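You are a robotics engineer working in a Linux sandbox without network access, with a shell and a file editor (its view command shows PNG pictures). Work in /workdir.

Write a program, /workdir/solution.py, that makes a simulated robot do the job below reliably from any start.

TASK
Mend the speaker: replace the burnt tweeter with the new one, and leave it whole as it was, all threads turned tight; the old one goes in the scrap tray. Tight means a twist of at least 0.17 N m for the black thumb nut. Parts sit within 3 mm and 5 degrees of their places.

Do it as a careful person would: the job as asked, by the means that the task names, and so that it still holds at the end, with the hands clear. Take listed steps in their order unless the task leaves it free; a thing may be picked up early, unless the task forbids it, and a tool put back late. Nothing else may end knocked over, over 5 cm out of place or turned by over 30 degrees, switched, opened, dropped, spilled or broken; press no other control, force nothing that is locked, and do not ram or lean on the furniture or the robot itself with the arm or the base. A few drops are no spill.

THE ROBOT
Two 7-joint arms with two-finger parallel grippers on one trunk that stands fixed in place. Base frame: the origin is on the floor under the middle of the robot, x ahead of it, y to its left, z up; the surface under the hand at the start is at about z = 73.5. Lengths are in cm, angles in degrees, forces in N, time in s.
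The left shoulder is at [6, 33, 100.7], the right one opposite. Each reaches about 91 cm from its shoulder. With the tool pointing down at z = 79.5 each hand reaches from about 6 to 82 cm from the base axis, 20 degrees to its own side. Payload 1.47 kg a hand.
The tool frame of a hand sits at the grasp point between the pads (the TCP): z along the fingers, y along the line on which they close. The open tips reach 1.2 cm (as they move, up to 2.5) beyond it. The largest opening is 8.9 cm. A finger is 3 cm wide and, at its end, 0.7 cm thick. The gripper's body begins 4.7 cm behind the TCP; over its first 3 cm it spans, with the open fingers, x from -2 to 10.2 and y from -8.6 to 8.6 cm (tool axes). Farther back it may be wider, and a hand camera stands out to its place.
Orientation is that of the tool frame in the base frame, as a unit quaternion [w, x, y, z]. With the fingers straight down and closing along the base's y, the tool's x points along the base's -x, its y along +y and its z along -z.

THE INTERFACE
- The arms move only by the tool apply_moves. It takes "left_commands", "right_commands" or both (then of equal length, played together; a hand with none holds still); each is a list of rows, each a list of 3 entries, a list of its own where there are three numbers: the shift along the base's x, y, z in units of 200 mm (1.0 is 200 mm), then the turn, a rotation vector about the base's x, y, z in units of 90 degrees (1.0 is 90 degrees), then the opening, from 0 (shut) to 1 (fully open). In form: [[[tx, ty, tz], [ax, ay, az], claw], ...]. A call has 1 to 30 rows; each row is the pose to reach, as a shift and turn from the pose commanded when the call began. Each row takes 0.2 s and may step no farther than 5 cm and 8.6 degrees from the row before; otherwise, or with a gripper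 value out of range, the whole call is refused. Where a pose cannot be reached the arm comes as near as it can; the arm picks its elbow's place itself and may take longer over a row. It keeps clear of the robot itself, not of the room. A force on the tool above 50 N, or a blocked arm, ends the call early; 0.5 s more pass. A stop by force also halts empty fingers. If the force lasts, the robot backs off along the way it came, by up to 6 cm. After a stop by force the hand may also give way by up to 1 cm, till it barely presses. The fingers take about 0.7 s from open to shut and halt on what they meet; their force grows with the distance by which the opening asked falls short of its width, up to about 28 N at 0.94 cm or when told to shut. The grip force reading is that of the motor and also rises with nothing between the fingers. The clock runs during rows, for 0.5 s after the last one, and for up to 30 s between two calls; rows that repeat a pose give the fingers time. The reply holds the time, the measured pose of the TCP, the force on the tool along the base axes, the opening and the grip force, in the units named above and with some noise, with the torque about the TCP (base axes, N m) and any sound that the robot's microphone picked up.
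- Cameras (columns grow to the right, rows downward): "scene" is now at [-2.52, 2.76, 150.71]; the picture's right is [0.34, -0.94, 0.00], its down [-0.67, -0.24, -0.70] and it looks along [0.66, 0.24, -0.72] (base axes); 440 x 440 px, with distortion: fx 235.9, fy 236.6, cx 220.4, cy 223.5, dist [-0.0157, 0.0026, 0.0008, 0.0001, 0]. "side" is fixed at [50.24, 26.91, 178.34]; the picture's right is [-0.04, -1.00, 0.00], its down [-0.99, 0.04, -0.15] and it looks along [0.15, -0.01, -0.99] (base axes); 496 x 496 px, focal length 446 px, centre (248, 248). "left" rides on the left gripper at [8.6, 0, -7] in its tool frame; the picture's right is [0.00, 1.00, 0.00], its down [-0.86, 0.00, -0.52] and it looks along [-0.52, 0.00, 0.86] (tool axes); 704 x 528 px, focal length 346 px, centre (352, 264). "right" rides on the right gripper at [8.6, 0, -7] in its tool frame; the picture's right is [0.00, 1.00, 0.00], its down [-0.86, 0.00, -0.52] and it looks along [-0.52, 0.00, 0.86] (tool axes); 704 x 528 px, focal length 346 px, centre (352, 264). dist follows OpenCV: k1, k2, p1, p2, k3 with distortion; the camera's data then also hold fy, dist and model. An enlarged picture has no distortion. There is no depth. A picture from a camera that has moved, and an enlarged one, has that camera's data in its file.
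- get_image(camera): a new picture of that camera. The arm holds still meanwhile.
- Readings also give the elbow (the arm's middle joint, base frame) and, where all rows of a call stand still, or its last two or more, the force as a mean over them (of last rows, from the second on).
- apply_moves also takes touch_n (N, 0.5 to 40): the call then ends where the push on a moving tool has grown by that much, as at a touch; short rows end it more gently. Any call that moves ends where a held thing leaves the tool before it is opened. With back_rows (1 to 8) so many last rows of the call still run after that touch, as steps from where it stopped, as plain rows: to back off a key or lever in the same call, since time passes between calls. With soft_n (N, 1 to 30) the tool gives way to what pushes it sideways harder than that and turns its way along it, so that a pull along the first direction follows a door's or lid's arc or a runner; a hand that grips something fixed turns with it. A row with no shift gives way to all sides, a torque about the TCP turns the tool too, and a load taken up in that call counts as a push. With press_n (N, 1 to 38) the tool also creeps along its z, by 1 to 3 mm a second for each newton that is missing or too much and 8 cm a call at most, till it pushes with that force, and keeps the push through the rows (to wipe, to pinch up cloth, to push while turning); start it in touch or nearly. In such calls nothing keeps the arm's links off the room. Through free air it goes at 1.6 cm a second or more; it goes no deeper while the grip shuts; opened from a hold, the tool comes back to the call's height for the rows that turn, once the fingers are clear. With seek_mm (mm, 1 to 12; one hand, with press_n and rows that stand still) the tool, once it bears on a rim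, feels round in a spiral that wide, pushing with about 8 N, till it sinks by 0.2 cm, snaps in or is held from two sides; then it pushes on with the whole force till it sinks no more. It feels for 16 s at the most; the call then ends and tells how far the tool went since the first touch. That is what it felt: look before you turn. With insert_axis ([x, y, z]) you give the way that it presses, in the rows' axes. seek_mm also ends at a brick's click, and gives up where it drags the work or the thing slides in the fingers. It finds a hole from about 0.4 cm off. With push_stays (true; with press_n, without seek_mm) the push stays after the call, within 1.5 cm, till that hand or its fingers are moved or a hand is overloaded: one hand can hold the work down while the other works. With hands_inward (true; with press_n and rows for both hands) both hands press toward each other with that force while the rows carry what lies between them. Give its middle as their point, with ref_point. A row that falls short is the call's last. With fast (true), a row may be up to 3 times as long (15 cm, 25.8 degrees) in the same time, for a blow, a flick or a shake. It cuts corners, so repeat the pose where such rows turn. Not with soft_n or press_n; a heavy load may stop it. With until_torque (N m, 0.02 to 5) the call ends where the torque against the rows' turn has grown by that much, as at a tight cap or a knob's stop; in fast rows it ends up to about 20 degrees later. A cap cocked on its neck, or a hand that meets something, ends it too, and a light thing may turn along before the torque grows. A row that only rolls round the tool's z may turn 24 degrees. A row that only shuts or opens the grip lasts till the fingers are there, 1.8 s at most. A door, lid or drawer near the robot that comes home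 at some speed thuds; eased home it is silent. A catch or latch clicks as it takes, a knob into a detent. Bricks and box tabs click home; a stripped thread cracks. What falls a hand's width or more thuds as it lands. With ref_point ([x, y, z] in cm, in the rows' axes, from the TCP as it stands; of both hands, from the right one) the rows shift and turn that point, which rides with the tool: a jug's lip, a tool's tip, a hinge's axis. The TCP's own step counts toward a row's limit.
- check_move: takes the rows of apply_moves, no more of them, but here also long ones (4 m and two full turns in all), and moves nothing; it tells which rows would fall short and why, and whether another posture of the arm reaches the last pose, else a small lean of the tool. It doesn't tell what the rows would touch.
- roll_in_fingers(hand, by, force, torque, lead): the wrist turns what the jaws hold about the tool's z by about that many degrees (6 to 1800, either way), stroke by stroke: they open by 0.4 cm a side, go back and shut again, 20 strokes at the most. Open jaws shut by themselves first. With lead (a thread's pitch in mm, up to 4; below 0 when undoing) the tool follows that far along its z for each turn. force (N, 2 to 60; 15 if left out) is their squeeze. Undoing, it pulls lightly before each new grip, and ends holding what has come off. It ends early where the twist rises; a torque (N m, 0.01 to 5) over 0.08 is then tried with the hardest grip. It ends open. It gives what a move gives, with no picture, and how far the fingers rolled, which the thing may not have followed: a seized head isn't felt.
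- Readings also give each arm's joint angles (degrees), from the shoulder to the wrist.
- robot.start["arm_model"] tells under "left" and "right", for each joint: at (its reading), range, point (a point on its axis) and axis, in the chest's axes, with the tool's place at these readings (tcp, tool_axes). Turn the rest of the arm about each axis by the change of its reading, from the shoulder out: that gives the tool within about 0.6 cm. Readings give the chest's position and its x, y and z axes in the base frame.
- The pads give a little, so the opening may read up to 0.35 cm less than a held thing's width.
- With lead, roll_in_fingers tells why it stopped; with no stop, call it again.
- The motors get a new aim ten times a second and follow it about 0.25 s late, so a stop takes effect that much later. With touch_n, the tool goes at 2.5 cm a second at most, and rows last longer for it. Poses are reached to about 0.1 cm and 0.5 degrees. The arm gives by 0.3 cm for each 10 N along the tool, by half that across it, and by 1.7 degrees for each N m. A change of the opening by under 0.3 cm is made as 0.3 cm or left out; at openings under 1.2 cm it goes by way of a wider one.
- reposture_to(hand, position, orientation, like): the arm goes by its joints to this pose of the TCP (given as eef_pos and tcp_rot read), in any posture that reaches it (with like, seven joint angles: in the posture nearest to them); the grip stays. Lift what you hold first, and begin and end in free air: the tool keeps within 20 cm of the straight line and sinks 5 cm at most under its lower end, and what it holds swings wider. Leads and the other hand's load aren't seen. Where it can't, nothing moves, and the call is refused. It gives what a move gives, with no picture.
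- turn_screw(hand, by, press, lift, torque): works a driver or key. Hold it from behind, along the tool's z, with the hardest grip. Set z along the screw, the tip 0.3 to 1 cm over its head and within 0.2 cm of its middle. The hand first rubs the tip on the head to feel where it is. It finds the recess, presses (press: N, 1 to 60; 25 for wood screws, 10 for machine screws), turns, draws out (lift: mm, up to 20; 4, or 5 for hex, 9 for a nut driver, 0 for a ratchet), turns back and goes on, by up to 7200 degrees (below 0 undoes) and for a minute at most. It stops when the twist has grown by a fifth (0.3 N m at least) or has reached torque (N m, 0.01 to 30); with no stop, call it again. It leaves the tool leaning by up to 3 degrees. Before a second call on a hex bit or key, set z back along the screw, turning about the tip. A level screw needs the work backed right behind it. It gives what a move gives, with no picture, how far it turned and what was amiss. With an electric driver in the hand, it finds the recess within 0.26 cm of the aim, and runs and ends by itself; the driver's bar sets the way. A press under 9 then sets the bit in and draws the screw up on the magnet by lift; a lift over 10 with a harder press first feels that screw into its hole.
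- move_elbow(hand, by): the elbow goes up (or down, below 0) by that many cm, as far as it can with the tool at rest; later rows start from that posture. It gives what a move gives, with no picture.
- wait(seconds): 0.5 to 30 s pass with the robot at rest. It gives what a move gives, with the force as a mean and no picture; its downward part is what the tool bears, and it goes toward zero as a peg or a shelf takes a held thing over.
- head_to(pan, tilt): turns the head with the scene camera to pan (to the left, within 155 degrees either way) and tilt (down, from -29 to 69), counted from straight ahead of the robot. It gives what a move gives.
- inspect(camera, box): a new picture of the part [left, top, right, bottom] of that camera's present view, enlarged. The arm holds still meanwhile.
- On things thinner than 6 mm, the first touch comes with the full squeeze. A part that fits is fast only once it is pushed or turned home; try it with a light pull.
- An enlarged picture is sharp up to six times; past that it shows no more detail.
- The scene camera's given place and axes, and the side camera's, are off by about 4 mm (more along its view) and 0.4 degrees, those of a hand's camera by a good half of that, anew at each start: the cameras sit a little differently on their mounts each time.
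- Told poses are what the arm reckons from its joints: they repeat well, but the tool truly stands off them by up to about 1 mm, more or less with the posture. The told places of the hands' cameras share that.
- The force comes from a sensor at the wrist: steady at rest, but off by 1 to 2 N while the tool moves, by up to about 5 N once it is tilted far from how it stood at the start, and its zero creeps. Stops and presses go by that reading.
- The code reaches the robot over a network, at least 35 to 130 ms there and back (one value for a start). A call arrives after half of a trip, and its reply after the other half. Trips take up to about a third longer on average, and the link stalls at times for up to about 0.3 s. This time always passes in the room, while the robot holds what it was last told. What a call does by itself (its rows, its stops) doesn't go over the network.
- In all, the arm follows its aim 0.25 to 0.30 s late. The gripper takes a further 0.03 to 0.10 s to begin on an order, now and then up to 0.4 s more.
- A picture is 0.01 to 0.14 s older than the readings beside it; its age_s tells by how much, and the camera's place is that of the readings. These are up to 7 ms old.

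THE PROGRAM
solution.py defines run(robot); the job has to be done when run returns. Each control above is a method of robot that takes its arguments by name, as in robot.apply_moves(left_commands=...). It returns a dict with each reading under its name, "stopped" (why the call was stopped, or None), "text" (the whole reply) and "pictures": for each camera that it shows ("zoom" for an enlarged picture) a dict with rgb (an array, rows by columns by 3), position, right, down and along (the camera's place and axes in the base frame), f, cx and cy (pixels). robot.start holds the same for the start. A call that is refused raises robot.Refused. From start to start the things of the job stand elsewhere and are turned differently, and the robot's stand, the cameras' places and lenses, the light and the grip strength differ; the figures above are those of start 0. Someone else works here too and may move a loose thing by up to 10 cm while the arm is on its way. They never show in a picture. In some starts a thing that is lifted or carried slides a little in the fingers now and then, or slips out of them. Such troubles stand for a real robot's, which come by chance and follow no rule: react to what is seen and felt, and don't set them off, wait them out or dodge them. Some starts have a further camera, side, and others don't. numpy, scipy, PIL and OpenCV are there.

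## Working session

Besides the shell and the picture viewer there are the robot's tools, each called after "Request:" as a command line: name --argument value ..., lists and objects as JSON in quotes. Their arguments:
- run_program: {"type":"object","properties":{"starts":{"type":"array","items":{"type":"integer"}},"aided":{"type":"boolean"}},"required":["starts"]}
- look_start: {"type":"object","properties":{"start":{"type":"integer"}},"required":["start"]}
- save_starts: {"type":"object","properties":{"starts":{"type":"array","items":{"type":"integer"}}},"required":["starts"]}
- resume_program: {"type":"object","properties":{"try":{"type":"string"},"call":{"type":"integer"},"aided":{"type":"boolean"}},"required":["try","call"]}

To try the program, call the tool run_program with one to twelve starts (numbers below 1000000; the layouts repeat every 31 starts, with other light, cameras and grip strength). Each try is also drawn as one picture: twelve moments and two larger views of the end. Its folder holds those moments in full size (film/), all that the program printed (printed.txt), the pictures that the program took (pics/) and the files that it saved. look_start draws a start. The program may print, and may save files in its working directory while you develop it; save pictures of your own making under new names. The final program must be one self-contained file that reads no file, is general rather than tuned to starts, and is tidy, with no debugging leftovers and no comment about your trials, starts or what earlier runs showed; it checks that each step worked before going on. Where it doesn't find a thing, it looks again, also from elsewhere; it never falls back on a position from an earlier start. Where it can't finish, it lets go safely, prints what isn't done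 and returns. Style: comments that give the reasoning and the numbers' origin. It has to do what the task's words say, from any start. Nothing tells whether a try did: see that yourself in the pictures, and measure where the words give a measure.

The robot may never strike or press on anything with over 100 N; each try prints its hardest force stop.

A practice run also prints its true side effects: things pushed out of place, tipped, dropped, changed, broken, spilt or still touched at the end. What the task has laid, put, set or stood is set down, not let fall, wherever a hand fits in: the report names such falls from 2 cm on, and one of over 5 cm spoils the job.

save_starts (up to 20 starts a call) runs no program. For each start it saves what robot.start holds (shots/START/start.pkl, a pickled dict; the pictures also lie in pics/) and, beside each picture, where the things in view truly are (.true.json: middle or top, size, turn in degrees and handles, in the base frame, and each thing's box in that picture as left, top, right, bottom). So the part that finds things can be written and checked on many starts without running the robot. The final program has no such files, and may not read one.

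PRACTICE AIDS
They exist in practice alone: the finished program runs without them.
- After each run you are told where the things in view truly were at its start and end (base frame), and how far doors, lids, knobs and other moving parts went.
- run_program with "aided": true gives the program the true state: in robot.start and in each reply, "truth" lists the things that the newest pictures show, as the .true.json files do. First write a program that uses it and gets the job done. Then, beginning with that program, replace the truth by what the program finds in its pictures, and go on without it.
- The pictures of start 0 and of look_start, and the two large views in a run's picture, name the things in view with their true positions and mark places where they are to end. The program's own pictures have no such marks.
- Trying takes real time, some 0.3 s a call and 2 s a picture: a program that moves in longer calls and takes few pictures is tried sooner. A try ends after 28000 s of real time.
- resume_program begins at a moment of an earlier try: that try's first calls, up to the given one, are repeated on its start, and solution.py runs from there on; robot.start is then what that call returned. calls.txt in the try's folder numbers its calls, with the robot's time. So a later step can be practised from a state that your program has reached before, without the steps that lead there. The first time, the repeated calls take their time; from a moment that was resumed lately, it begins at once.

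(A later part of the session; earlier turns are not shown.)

```bash
cd /workdir && sed -n 420,820p dev/p5_job.py
```

```text
                break
        if not self.set_down(arm, self.hand_on(arm, point), measured):
            self.table.avoid(point)
            raise Setback(f"something lies where the {part.name} was to go")
        if part.astray or not self.see(arm.look(), part, point, 2.5):
            part.astray = True
            self.hunt(part)


# ----------------------------------------------------------------------------------------------
# The job
# ----------------------------------------------------------------------------------------------

STROKE = 240  # degrees a grip, half to either side of the middle of the wrist's range


class Repair(Bench):
    def __init__(self, robot):
        super().__init__(robot)
        self.home = None  # where the speaker stood, if it had to be drawn nearer

    def stud(self, nut, height):
        side = 1 if abs(wrap(yaw_of(self.speaker.at))) < 90 else -1
        side *= 1 if nut is self.nuts[1] else -1
        return apply(self.speaker.at, (side * STUD_X, 0, height))

    def survey(self):
        for lookout in LOOKOUTS[:2]:
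            view = self.look_out(*lookout)
            for thing in (self.speaker, self.tray, self.new):
                if thing.at is None and self.speaker.at is not None or thing is self.speaker:
                    self.see(view, thing, lookout[1:3], 42)
            if self.speaker.at is not None:
                self.table.update(view, self.speaker)
        for thing in (self.speaker, self.tray, self.new):
            if thing.at is None:
                self.hunt(thing)

    def study_speaker(self):
        """Calibrates the left camera on the speaker, and sees that the parts are on it."""
        arm, views, poses = self.left, [], []
        whole = Thing("", [self.speaker.edges, self.plate.edges], self.speaker.boxes, 360)
        arm.set_claw(1.0)
        # Views from one spot alone couldn't tell a turned camera from a turned speaker.
        spots = [(0, -11, 13), (-90, -4, 12), (0, 3, 15), (90, 0, 12), (0, 0, 8)]
        for twist, along, height in spots:
            point = apply(self.speaker.at, (0, along, height))
            hand = hand_pose(point, arm.bearing(point) + twist)
            self.travel(arm, arm.within_reach(hand))
            view = arm.look()
            if not self.see_again(view, self.speaker):
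                self.hunt(self.speaker)
                raise Setback("the speaker isn't where it was")
            views.append(view)
            poses.append(fit([view], whole, self.speaker.at, ANY, 0.4)[0])
        mount, at, misfit_left = calibrate(views, whole, poses)
        if misfit_left > 0.5:
            raise Setback("the views of the speaker don't agree")
        arm.mount, self.speaker.at = mount, at
        self.plate.at, self.burnt.at = at, upright(at[:3, 3])
        for nut in self.nuts:
            nut.at = upright(self.stud(nut, NUT_SEAT))

    def slide_speaker(self, by):
        """Slides the speaker by its face plate, gripped 2 cm short of the middle for the reach."""
        arm = self.left
        near = (self.stud(self.nuts[0], 0) - self.speaker.place) / STUD_X
        grip = hand_pose(self.speaker.place + 2 * near + (0, 0, self.plate.grip), heading(-near))
        arm.set_claw(self.plate.claw)
        self.travel(arm, arm.within_reach(shifted(grip, (0, 0, 4))))
        before = self.speaker.at
        if not self.see_again(arm.look(), self.speaker):
            self.hunt(self.speaker)
        if gap(before[:3, 3], self.speaker.place) > 0.5:
            raise Setback("the speaker isn't where it was")
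        self.close_on(arm, self.plate, self.speaker.at @ inverse(before) @ grip)
        arm.follow(shifted(arm.aim, by), 0.5, touch_n=30)
        arm.set_claw(self.plate.claw)
        arm.rise(5)
        self.note(self.speaker, shifted(self.speaker.at, by))
        if not self.see_again(arm.look(), self.speaker):
            self.hunt(self.speaker)

    def beyond_reach(self):
        """By how much the far stud is too far off for an upright hand."""
        hand = hand_pose(self.stud(self.nuts[1], NUT_START + 5), 0)
        return gap(hand[:3, 3], self.left.within_reach(hand)[:3, 3])

    def draw_speaker_near(self):
        """Only an upright hand can turn a nut, so the far one must be within its reach."""
        for _ in range(3):
            lack = self.beyond_reach()
            if lack == 0:
                return
            if self.home is None:
                self.home = self.speaker.at
            inward = self.left.bearing(self.stud(self.nuts[1], 0)) + 180

            def way(turn):
                # 1 cm more, as the arm gives by about half of that under the drag.
                return upright(STILL, inward + turn)[:3, 0] * (lack + 1) / np.cos(np.radians(turn))

            def cost(turn):
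                gaps = [self.speaker.level_distance(thing.corners(thing.at) - way(turn)).min()
                        for thing in (self.tray, self.new)]
                return np.linalg.norm(way(turn)) + 10 * max(2 - min(gaps), 0)

            self.slide_speaker(way(min(range(-45, 46, 15), key=cost)))
        raise Setback("the speaker doesn't come near enough")

    def put_speaker_back(self):
        for _ in range(3):
            if self.home is None or gap(self.home[:3, 3], self.speaker.place) < 1:
                return
            self.slide_speaker(self.home[:3, 3] - self.speaker.place)
        raise Setback("the speaker doesn't slide back")

    def roll(self, by, claw, **options):
        """Sets the claw, then rolls the wrist; shut fingers follow the thread's lead."""
        count = int(np.ceil(abs(by) / 24))
        lead = 0 if claw else PITCH / 360
        turns = [0, *np.linspace(by / count, by, count), by]
        rows = [((0, 0, lead * turn), (0, 0, turn), claw) for turn in turns]
        return self.left.play(rows, **options)

    def lifts_off(self):
        """Lifts the gripped nut off its stud, unless a light pull shows that the thread holds."""
        arm, start = self.left, self.left.aim
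        # Arm and pads give by 0.06 cm a newton, so 0.3 cm beyond any push pulls with about 5 N.
        arm.play([((0, 0, 0.3 + 0.07 * max(arm.push, 0)), STILL, 0.0)] * 3)
        if arm.push > -1.5 and arm.follow(shifted(arm.aim, (0, 0, 1.2)), 0.3, touch_n=5):
            return True
        arm.follow(start, 1.0)
        return False

    def unscrew(self, nut):
        arm = self.left
        self.approach(nut)
        if self.beyond_reach():
            raise Setback("the speaker isn't where it was")
        height = nut.place[2] - SPEAKER_Z
        point = self.stud(nut, height + nut.grip)
        self.close_on(arm, nut, hand_pose(point, arm.bearing(point) - STROKE / 2))
        for _ in range(16):  # the thread takes about six turns
            self.roll(STROKE, 0.0)
            height = min(height + PITCH * STROKE / 360, NUT_START)
            nut.at = upright(self.stud(nut, height))
            if self.lifts_off():
                self.threaded.discard(nut)
                nut.at = upright(apply(arm.pose, (0, 0, nut.grip)))
                return arm.take(nut)
            self.roll(-STROKE, nut.claw)
        raise Setback(f"the {nut.name} doesn't come off")

    def take_off_nut(self, nut):
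        if nut in self.threaded:
            self.draw_speaker_near()
            self.unscrew(nut)
        self.set_aside(self.fetch(nut))

    def take_off_plate(self):
        self.set_aside(self.fetch(self.plate))

    def is_scrapped(self):
        place = self.burnt.place
        return self.tray.level_distance(place) < -1.5 and place[2] < TRAY_Z + 2.8

    def scrap_burnt_tweeter(self):
        def into_tray():
            for tilt in range(0, 41, 10):  # a tilted hand reaches farther
                hand = self.hand_on(arm, np.array([*self.tray.place[:2], TRAY_Z]), tilt)
                if arm.reaches(shifted(hand, (0, 0, 5))):
                    return hand
            raise Setback("the scrap tray is out of reach")

        try:
            arm = self.fetch(self.burnt)
        except Setback:
            if self.is_scrapped() and not self.left.load:
                return self.back_off()  # it fell into the tray, to where no hand gets at it
            raise
        for _ in range(3):
            before = self.tray.place
            self.travel(arm, arm.within_reach(shifted(into_tray(), (0, 0, 10))))
            view, measured = self.check_hold(arm)
            if not self.see_again(view, self.tray):
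                self.set_aside(arm)
                self.hunt(self.tray)
                raise Setback("the scrap tray isn't where it was")
            if gap(before, self.tray.place) < 1:
                break
        if not self.set_down(arm, into_tray(), measured):
            raise Setback("the burnt tweeter doesn't get down into the tray")
        view = arm.look()
        self.see_again(view, self.tray)
        if not self.see(view, self.burnt, self.burnt.place, 4):
            self.burnt.astray = True
            self.hunt(self.burnt)
        if not self.is_scrapped():
            raise Setback("the burnt tweeter isn't in the tray")

    def line_up(self, part, goal, hover):
        """Brings the part over its place on the speaker, both measured in the same view.

        goal() gives that place and the hand's facing. Returns the hand's pose with it home.
        """
        arm = self.left
        for _ in range(4):
            hand = self.hand_for(arm, *goal())
            self.travel(arm, arm.within_reach(shifted(hand, (0, 0, hover))))
            view, measured = self.check_hold(arm)
            if not measured or lean_of(arm.held) < (174 if part in self.nuts else 167):
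                self.set_aside(arm)
                raise Setback(f"the {part.name} has shifted in the fingers")
            if not self.see_again(view, self.speaker):
                self.set_aside(arm)
                self.hunt(self.speaker)
                raise Setback("the speaker isn't where it was")
            hand = self.hand_for(arm, *goal())
            # Near its goal the arm's own errors are the same as there, and drop out.
            if gap(hand[:3, 3], arm.aim[:3, 3]) < 0.6:
                return hand
        raise Setback(f"the {part.name} can't be brought over its place")

    def seat(self, part, goal, hover, above):
        """Puts the held part home, and sees that it is within the task's 3 mm and 5 degrees."""
        arm, hand = self.left, self.line_up(part, goal, hover)
        if self.lower(arm, hand, above) > 0.4:
            # With under 1 mm of play it may catch on a rim, and then has to be felt home.
            arm.play([(STILL, STILL, 0.0)] * 3, press_n=8, seek_mm=3)
        if arm.pose[2, 3] - hand[2, 3] > 0.4:
            raise Setback(f"the {part.name} doesn't go down into its place")
        arm.release()
        part.at = upright(self.speaker.place, yaw_of(part.at))
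        arm.rise(4.5)
        view = arm.look()
        if not (self.see_again(view, self.speaker) and self.see(view, part, part.place, 1.5)):
            part.astray = True
            raise Setback(f"the {part.name} isn't in its place")
        off = inverse(self.speaker.at) @ fit([view], part, part.at, ANY)[0]
        if (gap(off[:3, 3], STILL) > 0.25 or off[2, 3] > 0.4 or lean_of(off) > 4
                or part.period and abs(wrap(yaw_of(off), 180)) > 3):
            part.astray = True
            raise Setback(f"the {part.name} sits askew")

    def fit_new_tweeter(self):
        self.fetch(self.new)

        def goal():
            return self.speaker.place, heading(self.stud(self.nuts[1], 0) - self.speaker.place)

        self.seat(self.new, goal, 4.8, 2.4)

    def fit_plate(self):
        arm = self.fetch(self.plate)

        def goal():
            along = heading(self.stud(self.nuts[1], 0) - self.speaker.place)
            return self.speaker.place, along + wrap(yaw_of(inverse(arm.held)), 180)

        self.seat(self.plate, goal, 3.8, 2.7)

    def start_nut(self, nut):
        arm = self.fetch(nut)

        def goal():
            point = self.stud(nut, NUT_START)
            return point, arm.bearing(point) + 45

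        hand = self.line_up(nut, goal, 1.8)
        if self.lower(arm, hand, 0.7) > 0.45:
            raise Setback(f"the {nut.name} doesn't get down on its stud")
        # The first third of a turn goes round the stud, wherever the nut sits in the fingers.
        for _ in range(3):
            about = upright(self.stud(nut, 0))
            arm.follow(about @ upright((0, 0, -0.04), -50) @ inverse(about) @ arm.aim, 1.0)
        if self.lifts_off():
            raise Setback(f"the {nut.name} didn't take the thread")
        arm.release()
        self.threaded.add(nut)
        nut.at = upright(self.stud(nut, NUT_START))

    def tighten(self, nut):
        """Turns on till the pads slip, then reads the twist in small steps; True if it is tight."""
        arm, twists = self.left, []
        arm.set_claw(nut.claw)
        # With their tips right down at the plate, the pads carry about 0.3 N m instead of 0.23.
        point = self.stud(nut, NUT_SEAT + nut.grip - 0.2)
        arm.move(hand_pose(point, arm.bearing(point) + STROKE / 2))
        idle = arm["ft_torque"][2]
        self.roll(90 - STROKE, 0.0)
        for _ in range(15):
            self.roll(-6, 0.0)
            twists.append(arm["ft_torque"][2] - idle)
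        arm.set_claw(nut.claw)
        # The reading chatters as the pads slip over the knurls, so one high value isn't enough.
        return sorted(twists)[-3] >= TIGHT + 0.02

    def check_down(self, nut):
        """Seen at a slant, a nut that has jammed short of the plate seems to stand off its stud."""
        arm = self.left
        point = self.stud(nut, NUT_SEAT)
        nut.at = upright(point)
        arm.move(arm.within_reach(hand_pose(point + (0, 0, nut.grip + 4), yaw_of(arm.aim))), 2.0)
        view = arm.look()
        if not (self.see_again(view, self.speaker) and self.see(view, nut, point, 1.5)
                and gap(nut.place, self.stud(nut, 0)) < 0.15):
            raise Setback(f"the {nut.name} isn't down on the face plate")

    def screw_on(self, nut):
        arm = self.left
        self.draw_speaker_near()
        if nut in self.threaded:
            self.approach(nut)
        else:
            self.start_nut(nut)
        arm.set_claw(nut.claw)
        height = nut.place[2] - SPEAKER_Z
        for _ in range(16):
            point = self.stud(nut, height + nut.grip)
            start = hand_pose(point, arm.bearing(point) + STROKE / 2)
            back = arm.twist(start) - arm.twist(arm.aim)
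            if gap(arm.aim[:3, 3], point) < 0.5 and back > 24:
                self.roll(back, nut.claw)
            self.travel(arm, start)
            free = self.roll(-STROKE, 0.0, until_torque=0.12)
            height = max(height - PITCH * STROKE / 360, NUT_SEAT)
            nut.at = upright(self.stud(nut, height))
            if not free and self.tighten(nut):
                return self.check_down(nut)
        raise Setback(f"the {nut.name} doesn't get tight")

    def steps(self):
        near, far = self.nuts
        return [("find the speaker, the tray and the new tweeter", self.survey),
                ("measure the speaker", self.study_speaker),
                ("take off the near nut", lambda: self.take_off_nut(near)),
                ("take off the far nut", lambda: self.take_off_nut(far)),
                ("take off the face plate", self.take_off_plate),
                ("put the burnt tweeter in the scrap tray", self.scrap_burnt_tweeter),
                ("put the new tweeter in", self.fit_new_tweeter),
                ("put the face plate back", self.fit_plate),
                ("screw the far nut tight", lambda: self.screw_on(far)),
                ("screw the near nut tight", lambda: self.screw_on(near)),
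                ("slide the speaker back", self.put_speaker_back)]

    def back_off(self):
        """Goes straight up out of whatever the hands are among, with any load that comes along."""
        for arm in (self.left, self.right):
            if not arm.load and arm.claw == 0:
                arm.set_claw(min((arm["width"] + 1.5) / FULL_OPENING, 1.0))
            if arm.pose[2, 3] < CLEAR_Z + 3:
                up = arm.within_reach(shifted(arm.aim, (0, 0, 4)))
                if not arm.follow(up, 0.5, touch_n=10) and arm.load:
                    arm.release()
                    arm.move(up, 1.0)

    def let_go(self):
        """Sets down what is still held, if need be right where it is, and lifts the hands clear."""
        for arm in (self.left, self.right):
            with contextlib.suppress(Setback, arm.robot.Refused):
                if arm.load:
                    self.set_aside(arm)
            with contextlib.suppress(Setback, arm.robot.Refused):
                if arm.load:
                    arm.follow(shifted(arm.aim, (0, 0, TABLE_Z - arm.aim[2, 3])), 0.4, touch_n=4)
                    arm.release()
            with contextlib.suppress(Setback, arm.robot.Refused):
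                self.back_off()
                if arm.aim[2, 3] < SPEAKER_Z + 15:
                    arm.rise(SPEAKER_Z + 18 - arm.aim[2, 3], 3.0)

    def persist(self, step):
        """Tries a step, and after a setback again from what is then seen. True once it is done."""
        for attempt in range(8):
            try:
                if attempt:
                    self.back_off()
                if attempt in (3, 6):  # what fails time and again may come from a bad grip
                    for arm in (self.left, self.right):
                        if arm.load:
                            self.set_aside(arm)
                step()
                return True
            except (Setback, self.left.robot.Refused) as trouble:
                print(f"Trouble: {trouble}.")
        return False


def run(robot):
    repair = Repair(robot)
    steps = repair.steps()
    while steps and repair.persist(steps[0][1]):
        print(f"Done: {steps.pop(0)[0]}.")
    repair.let_go()
    if steps:
        print("Not done:", "; ".join(what for what, _ in steps))
```

```bash
cd /workdir && cat dev/p0_head.py dev/p1_geom.py dev/p2_parts.py dev/p4_arm.py
```

```text
"""Mends the speaker: takes off the nuts and the face plate, swaps the tweeters, closes it again.

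Every part is found by fitting its edges to the pictures of a hand camera. Each step checks its
own result, and after a setback begins anew from what is then seen.
"""
import contextlib
import itertools

import cv2
import numpy as np
from scipy.optimize import least_squares
from scipy.spatial.transform import Rotation

# ----------------------------------------------------------------------------------------------
# Poses: 4 x 4 matrices, lengths in cm, angles in degrees
# ----------------------------------------------------------------------------------------------

STILL = (0, 0, 0)


def pose(position=STILL, turn=STILL):
    """A pose from a position and a rotation vector."""
    m = np.eye(4)
    m[:3, :3] = Rotation.from_rotvec(turn, degrees=True).as_matrix()
    m[:3, 3] = position
    return m


def upright(position, yaw=0.0):
    return pose(position, (0, 0, yaw))


def shifted(m, by):
    return pose(by) @ m


def apply(m, points):
    return np.asarray(points, float) @ m[:3, :3].T + m[:3, 3]


def turn_of(m):
    return Rotation.from_matrix(m[:3, :3]).as_rotvec(degrees=True)


def wrap(angle, period=360.0):
    return (angle + period / 2) % period - period / 2


def heading(vector):
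    return float(np.degrees(np.arctan2(vector[1], vector[0])))


def yaw_of(m):
    return heading(m[:3, 0])


def lean_of(m):
    """The angle between a part's own z and the vertical."""
    return float(np.degrees(np.arccos(np.clip(m[2, 2], -1, 1))))


def unit(vectors):
    return vectors / (np.linalg.norm(vectors, axis=-1, keepdims=True) + 1e-9)


def gap(a, b):
    """The level distance between two points."""
    return float(np.hypot(a[0] - b[0], a[1] - b[1]))


inverse = np.linalg.inv
# ----------------------------------------------------------------------------------------------
# The things on the table. Their sizes were measured on the parts, from several sides.
# ----------------------------------------------------------------------------------------------

TABLE_Z = 73.5
SPEAKER_Z = TABLE_Z + 7.5       # the face that bears the tweeter, the plate and the studs
TRAY_Z = TABLE_Z + 0.4          # the tray's floor
STUD_X, STUD_HEIGHT = 4.5, 2.2  # the studs stand either side of the tweeter's hole
NUT_SEAT = 1.4                  # a nut's foot over that face when it bears on the plate
NUT_START = 2.0                 # and when its thread just takes
PITCH = 0.1                     # M6 thread
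TIGHT = 0.17                    # N m, as the task sets it


def outline(half_x, half_y, corner, z, spacing, centre=(0, 0)):
    """Points on a level rectangle with round corners, each with the way the edge runs there."""
    rows = []
    for quarter, (sx, sy) in enumerate([(1, 1), (-1, 1), (-1, -1), (1, -1)]):
        hub = np.array([sx * (half_x - corner), sy * (half_y - corner)])
        count = max(2, round(np.pi / 2 * corner / spacing))
        for angle in (quarter + (np.arange(count) + 0.5) / count) * np.pi / 2:
            normal = np.array([np.cos(angle), np.sin(angle)])
            rows.append([*(hub + corner * normal), *normal])
        normal = np.round([-np.sin(quarter * np.pi / 2), np.cos(quarter * np.pi / 2)])
        length = 2 * ((half_y if quarter % 2 else half_x) - corner)
        count = round(length / spacing)
        for way in (np.arange(count) + 0.5) / max(count, 1) * length:
            point = hub + corner * normal + way * np.array([-normal[1], normal[0]])
            rows.append([*point, *normal])
    return np.array([[x + centre[0], y + centre[1], z, -ny, nx, 0] for x, y, nx, ny in rows])


def ring(radius, z, spacing, centre=(0, 0)):
    return outline(radius, radius, radius, z, spacing, centre)


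def box_corners(low, high):
    return np.array(list(itertools.product(*zip(low, high))), float)


class Thing:
    """Something known by its edges and by the boxes (low, high) that it fills in its own frame.

    period is the turn after which it looks the same, 0 for a round thing. sure is the share of
    its edges that a picture must show: in plain view most things get 0.8, chance under 0.6.
    tint tests the colour at the points swatch, where the shape alone doesn't tell what it is.
    """

    def __init__(self, name, edges, boxes, period, sure=0.62, swatch=None, tint=None):
        self.name, self.edges, self.boxes = name, np.vstack(edges), np.array(boxes, float)
        self.low, self.high = self.boxes[0]
        self.size = np.hypot(*self.edges[:, :2].T).max()
        self.period, self.sure, self.swatch, self.tint = period, sure, swatch, tint
        self.at = None  # the pose in which it was last seen or left
        self.astray = False  # True from a fall till it is seen again

    @property
    def place(self):
        return self.at[:3, 3]

    def corners(self, at):
        return apply(at, box_corners(self.low, self.high))

    def showing(self, at, eye):
        """The edges that face the eye, and for each whether a picture is bound to show it."""
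        return self.edges, np.ones(len(self.edges), bool)

    def distance(self, points):
        """From each point to the nearest box; below 0 inside."""
        p = apply(inverse(self.at), points)[..., None, :]
        out = np.maximum(self.boxes[:, 0] - p, p - self.boxes[:, 1])
        return (np.linalg.norm(np.maximum(out, 0), axis=-1) + np.minimum(out.max(-1), 0)).min(-1)

    def level_distance(self, points):
        """The same as seen from above, to the first and main box."""
        p = apply(inverse(upright(self.place, yaw_of(self.at))), points)[..., :2]
        out = np.maximum(self.low[:2] - p, p - self.high[:2])
        return np.linalg.norm(np.maximum(out, 0), axis=-1) + np.minimum(out.max(-1), 0)

    def covers(self, point):
        return self.at is not None and self.level_distance(point) < 0

    def hides(self, points, eye):
        """Whether it stands between each point and the eye, within 10 cm of the point."""
        way = points[:, None] + unit(eye - points)[:, None] * np.arange(0.3, 10, 0.8)[:, None]
        return self.distance(way).min(1) < -0.25


class Part(Thing):
    """A thing that gets picked up across its width, with the TCP at grip over its origin.

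    grip leaves the finger tips, which reach 2.2 to 2.5 cm beyond the TCP at these widths,
    0.25 cm over the face that the part rests on. claw opens the fingers by 0.7 to 1 cm a side.
    """

    def __init__(self, *description, grip, claw, **looks):
        super().__init__(*description, **looks)
        self.width, self.grip, self.claw = 2 * self.high[1], grip, claw

    def postures(self):
        """The turns in which it may come to rest after a fall, in groups of like ones."""
        leans = [STILL, (25, 0, 0), (-25, 0, 0), (0, 20, 0), (0, -20, 0)]
        return [[upright(STILL, yaw) @ pose(turn=lean) for yaw in range(0, 180, 4)]
                for lean in leans]


class RoundPart(Part):
    """A part made of drums (radius, bottom, top), which lies on its side at side_lean degrees.

    screen is what may stand in front of it. Of a black one, only the silhouette always shows.
    """

    def __init__(self, name, edges, drums, side_lean, screen, black=False, **more):
        self.drums, self.side_lean = np.array(drums), side_lean
        self.screen, self.black = screen, black
        radius, _, top = np.round(self.drums.max(0), 1)
        box = [(-radius, -radius, self.drums[:, 1].min()), (radius, radius, top)]
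        super().__init__(name, edges, [box], 0, **more)

    def postures(self):
        # On its side it looks much the same end for end, so each way gets a group of its own.
        yaws = np.arange(0, 360, 10)
        groups = [(0, [0]), (180, [0]), (25, yaws),
                  (self.side_lean, yaws[:18]), (self.side_lean, yaws[18:])]
        return [[upright(STILL, yaw) @ pose(turn=(0, lean, 0)) for yaw in some]
                for lean, some in groups]

    def pierced(self, points, rays, start):
        """Whether each line runs through a drum, farther than start from its point."""
        radius, bottom, top = (self.drums + (-0.04, 0.04, -0.04)).T  # grazing doesn't count
        (x, y, z), (dx, dy, dz) = points.T[..., None], rays.T[..., None] + 1e-9
        level = dx * dx + dy * dy
        middle = -(x * dx + y * dy) / level
        half = np.sqrt(np.maximum(middle ** 2 - (x * x + y * y - radius ** 2) / level, 0))
        enter, leave = np.sort([(bottom - z) / dz, (top - z) / dz], axis=0)
        enter = np.maximum(np.maximum(enter, middle - half), start)
        return (np.minimum(leave, middle + half) > enter).any(1)

    def showing(self, at, eye):
        own, edges = apply(inverse(at), eye), [self.edges]
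        aside = np.hypot(*own[:2])
        for radius, bottom, top in self.drums[self.drums[:, 0] < aside]:
            # A drum's wall is outlined where the lines of sight touch it.
            count = int(12 * (top - bottom) / self.size * aside / np.linalg.norm(own))
            for angle in np.arctan2(own[1], own[0]) + np.arccos(radius / aside) * np.array([-1, 1]):
                edges += [[radius * np.cos(angle), radius * np.sin(angle), z, 0, 0, 1]
                          for z in np.linspace(bottom, top, count + 2)[1:-1]]
        edges = np.vstack(edges)
        edges = edges[~self.pierced(edges[:, :3], unit(own - edges[:, :3]), 0.05)
                      & ~self.screen.hides(apply(at, edges[:, :3]), eye)]
        # Seen from the side, several rings fall on one line, which must count only once.
        flat = edges[:, :3] @ np.linalg.svd(own[None])[2][1:].T
        edges = edges[np.unique(np.round(flat * 13 / self.size), axis=0, return_index=True)[1]]
        points, rays = edges[:, :3], unit(own - edges[:, :3])
        across = unit(np.cross(rays, edges[:, 3:]))
        inner = [self.pierced(points + side * across, rays, -9) for side in (-0.12, 0.12)]
        return edges, ~(self.black & inner[0] & inner[1])


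def make_speaker():
    """The origin is the middle of the tweeter's hole; x runs along the studs."""
    edges = [outline(7.5, 12.5, 0.6, 0, 0.5, (0, -6.8)), ring(6.0, 0.15, 0.5, (0, -11.8))]
    studs = [[(x - 0.3, -0.3, 0), (x + 0.3, 0.3, STUD_HEIGHT)] for x in (-STUD_X, STUD_X)]
    # Its straight edges also fit well where it is shifted along them, so more of them must show.
    return Thing("speaker", edges, [[(-7.5, -19.3, -7.5), (7.5, 5.7, 0)], *studs], 360, sure=0.72)


def make_tray():
    walls = [[(x - 0.2, -5.5, 0), (x + 0.2, 5.5, 2.5)] for x in (-6.3, 6.3)]
    walls += [[(-6.5, y - 0.2, 0), (6.5, y + 0.2, 2.5)] for y in (-5.3, 5.3)]
    return Thing("scrap tray", [outline(6.35, 5.35, 0.95, 2.45, 0.4)],
                 [[(-6.5, -5.5, 0), (6.5, 5.5, 0.4)], *walls], 180, sure=0.55,
                 swatch=ring(4.0, 1.5, 1.0)[:, :3],
                 tint=lambda red, green, blue: red > 1.4 * max(green, blue))


def make_plate():
    edges = [outline(5.99, 2.78, 1.2, 1.4, 0.3), ring(1.5, 1.07, 0.3),
             ring(0.365, 1.39, 0.2, (STUD_X, 0)), ring(0.365, 1.39, 0.2, (-STUD_X, 0))]
    return Part("face plate", edges, [[(-6, -2.8, 0), (6, 2.8, 1.4)]], 180, grip=2.45, claw=0.85)


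def make_nut(name, speaker):
    """A knurled body on a narrow collar; the origin is under the collar."""
    edges = [ring(1.13, 1.39, 0.1), ring(0.75, 1.39, 0.12), ring(0.33, 1.37, 0.1),
             ring(1.16, 0.4, 0.1), ring(0.74, 0, 0.1), ring(0.33, 0, 0.1)]
    # The knurls' wavy edge costs a fifth of the share, but in an enlarged view chance gets 0.4.
    return RoundPart(name, edges, [(0.74, 0, 0.45), (1.18, 0.38, 1.4)], 90, speaker, black=True,
                     grip=2.75, claw=0.44, sure=0.56, swatch=ring(0.8, 0.9, 0.3)[:, :3],
                     tint=lambda *colour: np.ptp(colour) < 50)  # where it shines, it is grey


def make_tweeter(name, speaker, tint):
    """A dome on a flange, under which the origin is, and from which the magnet hangs."""
    edges = [ring(2.29, 0.88, 0.2), ring(1.345, 0.97, 0.2), ring(2.29, 0.05, 0.3),
             ring(1.59, -1.7, 0.25)]
    return RoundPart(name, edges, [(1.6, -1.8, 0.1), (2.29, 0, 0.9)], 68, speaker,
                     grip=2.55, claw=0.72, swatch=ring(1.85, 1.0, 0.5)[:, :3], tint=tint)

# ----------------------------------------------------------------------------------------------
# Moving
# ----------------------------------------------------------------------------------------------

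# From the arm's model: the wrist's centre lies 24.7 cm behind the TCP and 7.6 cm aside, and at
# most 64.9 cm from the shoulder. Short of that by 0.7 cm the arm still follows well.
WRIST_BACK, WRIST_ASIDE, LONGEST_STRETCH = 24.7, 7.6, 64.2
FULL_OPENING = 8.88
CAMERA = np.array([8.6, 0, -7])  # in the tool frame


class Setback(Exception):
    """Something didn't go as planned; the step is then begun anew from what is seen."""


def hand_pose(position, facing, tilt=0.0):
    """Fingers down, the camera on the side facing; tilt swings the fingers toward that side."""
    return upright(position, facing) @ pose(turn=(180, 0, 0)) @ pose(turn=(0, tilt, 0))


def tilt_for(held):
    """The hand's tilt at which a part held in that pose is upright."""
    return wrap(np.degrees(np.arctan2(held[0, 2], -held[2, 2])) - 80) + 80


def tip_length(width):
    """How far the finger tips reach beyond the TCP; they swing on links, so it varies."""
    return np.interp(width, [0, 2.4, 4.4, 6.2, FULL_OPENING], [2.41, 2.51, 2.36, 2.06, 1.22])


def finger_hulls(width):
    """The corners of each finger's blade and of its links, in the tool frame."""
    tip, inner = tip_length(width), width / 2
    hulls = []
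    for side in (-1, 1):
        hulls.append(box_corners((-1.55, side * inner, tip - 4.6), (1.55, side * (inner + 1), tip)))
        hulls.append(np.vstack([
            box_corners((-1.8, side * (inner + 0.3), tip - 3), (1.8, side * (inner + 1.4), -4.7)),
            box_corners((-2, side * max(inner - 1.2, 1), -4.7), (2, side * (inner + 3.8), -4.7))]))
    return hulls


def hand_points(width):
    """Points all over the fingers, the underside of the gripper's body, and the wrist."""
    tip, inner = tip_length(width), width / 2
    profile = [(0, tip), (0.7, tip), (0.9, tip - 1.5), (1.4, tip - 3), (2.6, -3), (3.8, -4.5)]
    fingers = [(x, side * (inner + y), z) for x in np.linspace(-1.5, 1.5, 5)
               for side in (-1, 1) for y, z in profile]
    body = level_grid((-2, -8.6), (10.3, 8.7), 1.22, -4.7).reshape(-1, 3)
    wrist = [ring(5, z, 3)[:, :3] for z in range(-9, -25, -3)]
    return np.vstack([fingers, body, *wrist])


class Arm:
    """One arm, moved to poses in the base frame.

    Rows count from the commanded pose, which isn't told, so it is tracked here as aim.
    """

    def __init__(self, robot, side):
        self.robot, self.side = robot, side
        self.shoulder = np.array([6, 33 if side == "left" else -33, 100.7])
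        self.folded = hand_pose((38, 0.9 * self.shoulder[1], 108), 0, 10)  # out of the way
        self.reading = robot.start
        self.aim, self.rests = self.pose, 0
        self.claw = 1.0
        self.mount, self.offsets = None, []  # corrections of the camera's told pose
        self.idle = 0.0  # the upward force as last read in free air
        self.load = self.held = None  # the part in the fingers, and its pose in the tool frame

    def __getitem__(self, quantity):
        return self.reading[f"{self.side}_{quantity}"]

    @property
    def pose(self):
        w, *xyz = self["tcp_rot"]
        return pose(self["eef_pos"], Rotation.from_quat([*xyz, w]).as_rotvec(degrees=True))

    @property
    def push(self):
        """How hard the hand presses down; below 0 it pulls up."""
        return self["contact_force"][2] - self.idle

    def bearing(self, point):
        """The facing at which the wrist's last joint is in the middle of its range."""
        return heading(np.subtract(point[:2], self.shoulder[:2]))

    def twist(self, hand):
        return wrap(yaw_of(hand) - self.bearing(hand[:3, 3]))

    def reaches(self, hand):
        to_wrist = apply(hand, (0, 0, -WRIST_BACK)) - self.shoulder
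        along = to_wrist @ hand[:3, 2]
        aside = np.linalg.norm(to_wrist - along * hand[:3, 2])
        return np.hypot(along, aside - WRIST_ASIDE) <= LONGEST_STRETCH

    def lowest(self, hand):
        """The height of the lowest point of the hand and its load in that pose."""
        points = hand_points(self["width"])
        if self.load:
            points = np.vstack([points, self.load.corners(self.held)])
        return apply(hand, points)[:, 2].min()

    def within_reach(self, hand):
        """The pose, drawn toward the shoulder as far as it has to be."""
        inward = upright(STILL, self.bearing(hand[:3, 3]))[:3, 0] * -0.2
        while not self.reaches(hand) and gap(hand[:3, 3], self.shoulder) > 30:
            hand = shifted(hand, inward)
        return hand

    def vantage(self, point, height):
        """A pose that has the camera that high over a point, with the fingers out of its way."""
        hand = hand_pose(STILL, self.bearing(point), 20)
        return self.within_reach(shifted(hand, np.add(point, (0, 0, height)) - apply(hand, CAMERA)))

    def unfold(self, hand):
        """Goes to a high pose by the joints, elbow up and the wrist's joints in mid range.

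        A straight move close by the shoulder would swing the elbow out sideways, into the wall.
        """
        if self.aim[2, 3] < SPEAKER_Z + 12:  # on that way the hand may sink by 5 cm
            self.rise(SPEAKER_Z + 13 - self.aim[2, 3], 4.0)
        x, y, z, w = Rotation.from_matrix(hand[:3, :3]).as_quat().tolist()
        swing = self.bearing(hand[:3, 3]) * (-1 if self.side == "left" else 1)
        self.reading = self.robot.reposture_to(
            hand=self.side, position=hand[:3, 3].tolist(), orientation=[w, x, y, z],
            like=[swing, 0, 0, 100, 0, 70, 0])
        self.aim, self.rests = self.pose, 0

    def play(self, rows, **options):
        """Runs rows of (shift, turn, claw), counted from the aim. False if they were cut short."""
        commands = [[(np.array(shift) / 20).tolist(), (np.array(turn) / 90).tolist(), claw]
                    for shift, turn, claw in rows]
        self.reading = self.robot.apply_moves(**{f"{self.side}_commands": commands}, **options)
        shift, turn, self.claw = rows[-1]
        stop = self.reading["stopped"] or ""
        if stop or "press_n" in options:
            self.aim, self.rests = self.pose, 0
        else:
            self.aim = pose(self.aim[:3, 3] + shift, turn) @ shifted(self.aim, -self.aim[:3, 3])
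        if self.load:
            self.load.at = self.pose @ self.held
            if self["width"] < 0.4 * self.load.width or "left the tool" in stop:
                lost, self.load = self.load, None
                lost.astray = True
                raise Setback(f"the {lost.name} slipped out of the fingers")
        return not stop

    def follow(self, target, step, **options):
        """Goes straight to the target, step cm a row. False if it was stopped on the way."""
        start = self.aim
        # The wrist turns the way round that doesn't pass the ends of its range.
        swing = self.twist(target) - self.twist(start)
        swing += wrap(self.bearing(target[:3, 3]) - self.bearing(start[:3, 3]))
        lean = turn_of(upright(STILL, -swing) @ target @ inverse(start))
        shift = target[:3, 3] - start[:3, 3]
        count = int(max(np.linalg.norm(shift) / step, (abs(swing) + np.linalg.norm(lean)) / 8)) + 1
        path = [pose(start[:3, 3] + t * shift, (0, 0, t * swing)) @ pose(turn=t * lean)
                @ shifted(start, -start[:3, 3]) for t in np.arange(1, count) / count]
        if np.linalg.norm(lean) > 3:  # between two poses in reach, a tilting hand may leave it
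            path = [self.within_reach(hand) for hand in path]
        path += [target, target]
        for first in range(0, len(path), 22):  # 22 rows turn by less than half a turn
            rows = [(p[:3, 3] - self.aim[:3, 3], turn_of(p @ inverse(self.aim)), self.claw)
                    for p in path[first:first + 22]]
            if not self.play(rows, **options):
                return False
        return True

    def move(self, target, step=4.0):
        """A move through free air, after which the reading tells where the aim truly is."""
        for _ in range(3):
            if not self.follow(target, step):
                raise Setback(f"the {self.side} arm was stopped on its way")
            # The arm comes to rest up to 0.05 cm off its aim, so readings are averaged in.
            error = self.pose @ inverse(self.aim)
            miss = self.pose[:3, 3] - self.aim[:3, 3]
            self.rests += 1
            there = np.linalg.norm(miss) < 0.4 and np.linalg.norm(turn_of(error)) < 1.5
            share = max(1 / self.rests, 0.25) if there else 1.0
            self.aim = (pose(self.aim[:3, 3] + share * miss, share * turn_of(error))
                        @ shifted(self.aim, -self.aim[:3, 3]))
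            if there:
                self.idle = self["contact_force"][2]
                return
        raise Setback(f"the {self.side} arm doesn't get to where it should")

    def rise(self, by, step=2.0):
        self.move(self.within_reach(shifted(self.aim, (0, 0, by))), step)

    def set_claw(self, claw):
        self.play([(STILL, STILL, claw)])

    def take(self, part):
        """Notes the part as held. The pads have centred it and turned it square to them."""
        held = inverse(self.pose) @ part.at
        square = hand_pose(STILL, 180 if part.period and held[1, 1] > 0 else 0, tilt_for(held))
        self.load, self.held = part, shifted(inverse(square), held[:3, 3] * (1, 0, 1))
        part.astray = False

    def release(self):
        part, self.load = self.load, None
        self.set_claw(part.claw)

    def look(self):
        picture = self.robot.get_image(camera=self.side)["pictures"][self.side]
        # The camera's told place stands off the told pose of the tool by a steady 1 or 2 mm.
        self.offsets.append(picture["position"] - apply(self.pose, CAMERA))
        return View(picture, self)

    def look_closely(self, view, part, points):
        """An enlarged view of the region with these points, as fine as the part needs it."""
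        pixels = view.project(points)
        size = np.array(view.clear.shape[::-1])
        low = np.clip(pixels.min(0) - 20, 0, size - 60)
        high = np.clip(pixels.max(0) + 20, low + 60, size)
        box = np.r_[low, high].astype(int).tolist()
        picture = self.robot.inspect(camera=self.side, box=box)["pictures"]["zoom"]
        # 80 pixels across a part are enough, and shrinking to that evens out grain and knurls.
        scale = np.clip(view.pixel_size(points.mean(0)) / min(part.size / 40, 0.05), 1, 4)
        return View(picture, self, max(1, picture["f"] / view.focal[0] / scale))
```

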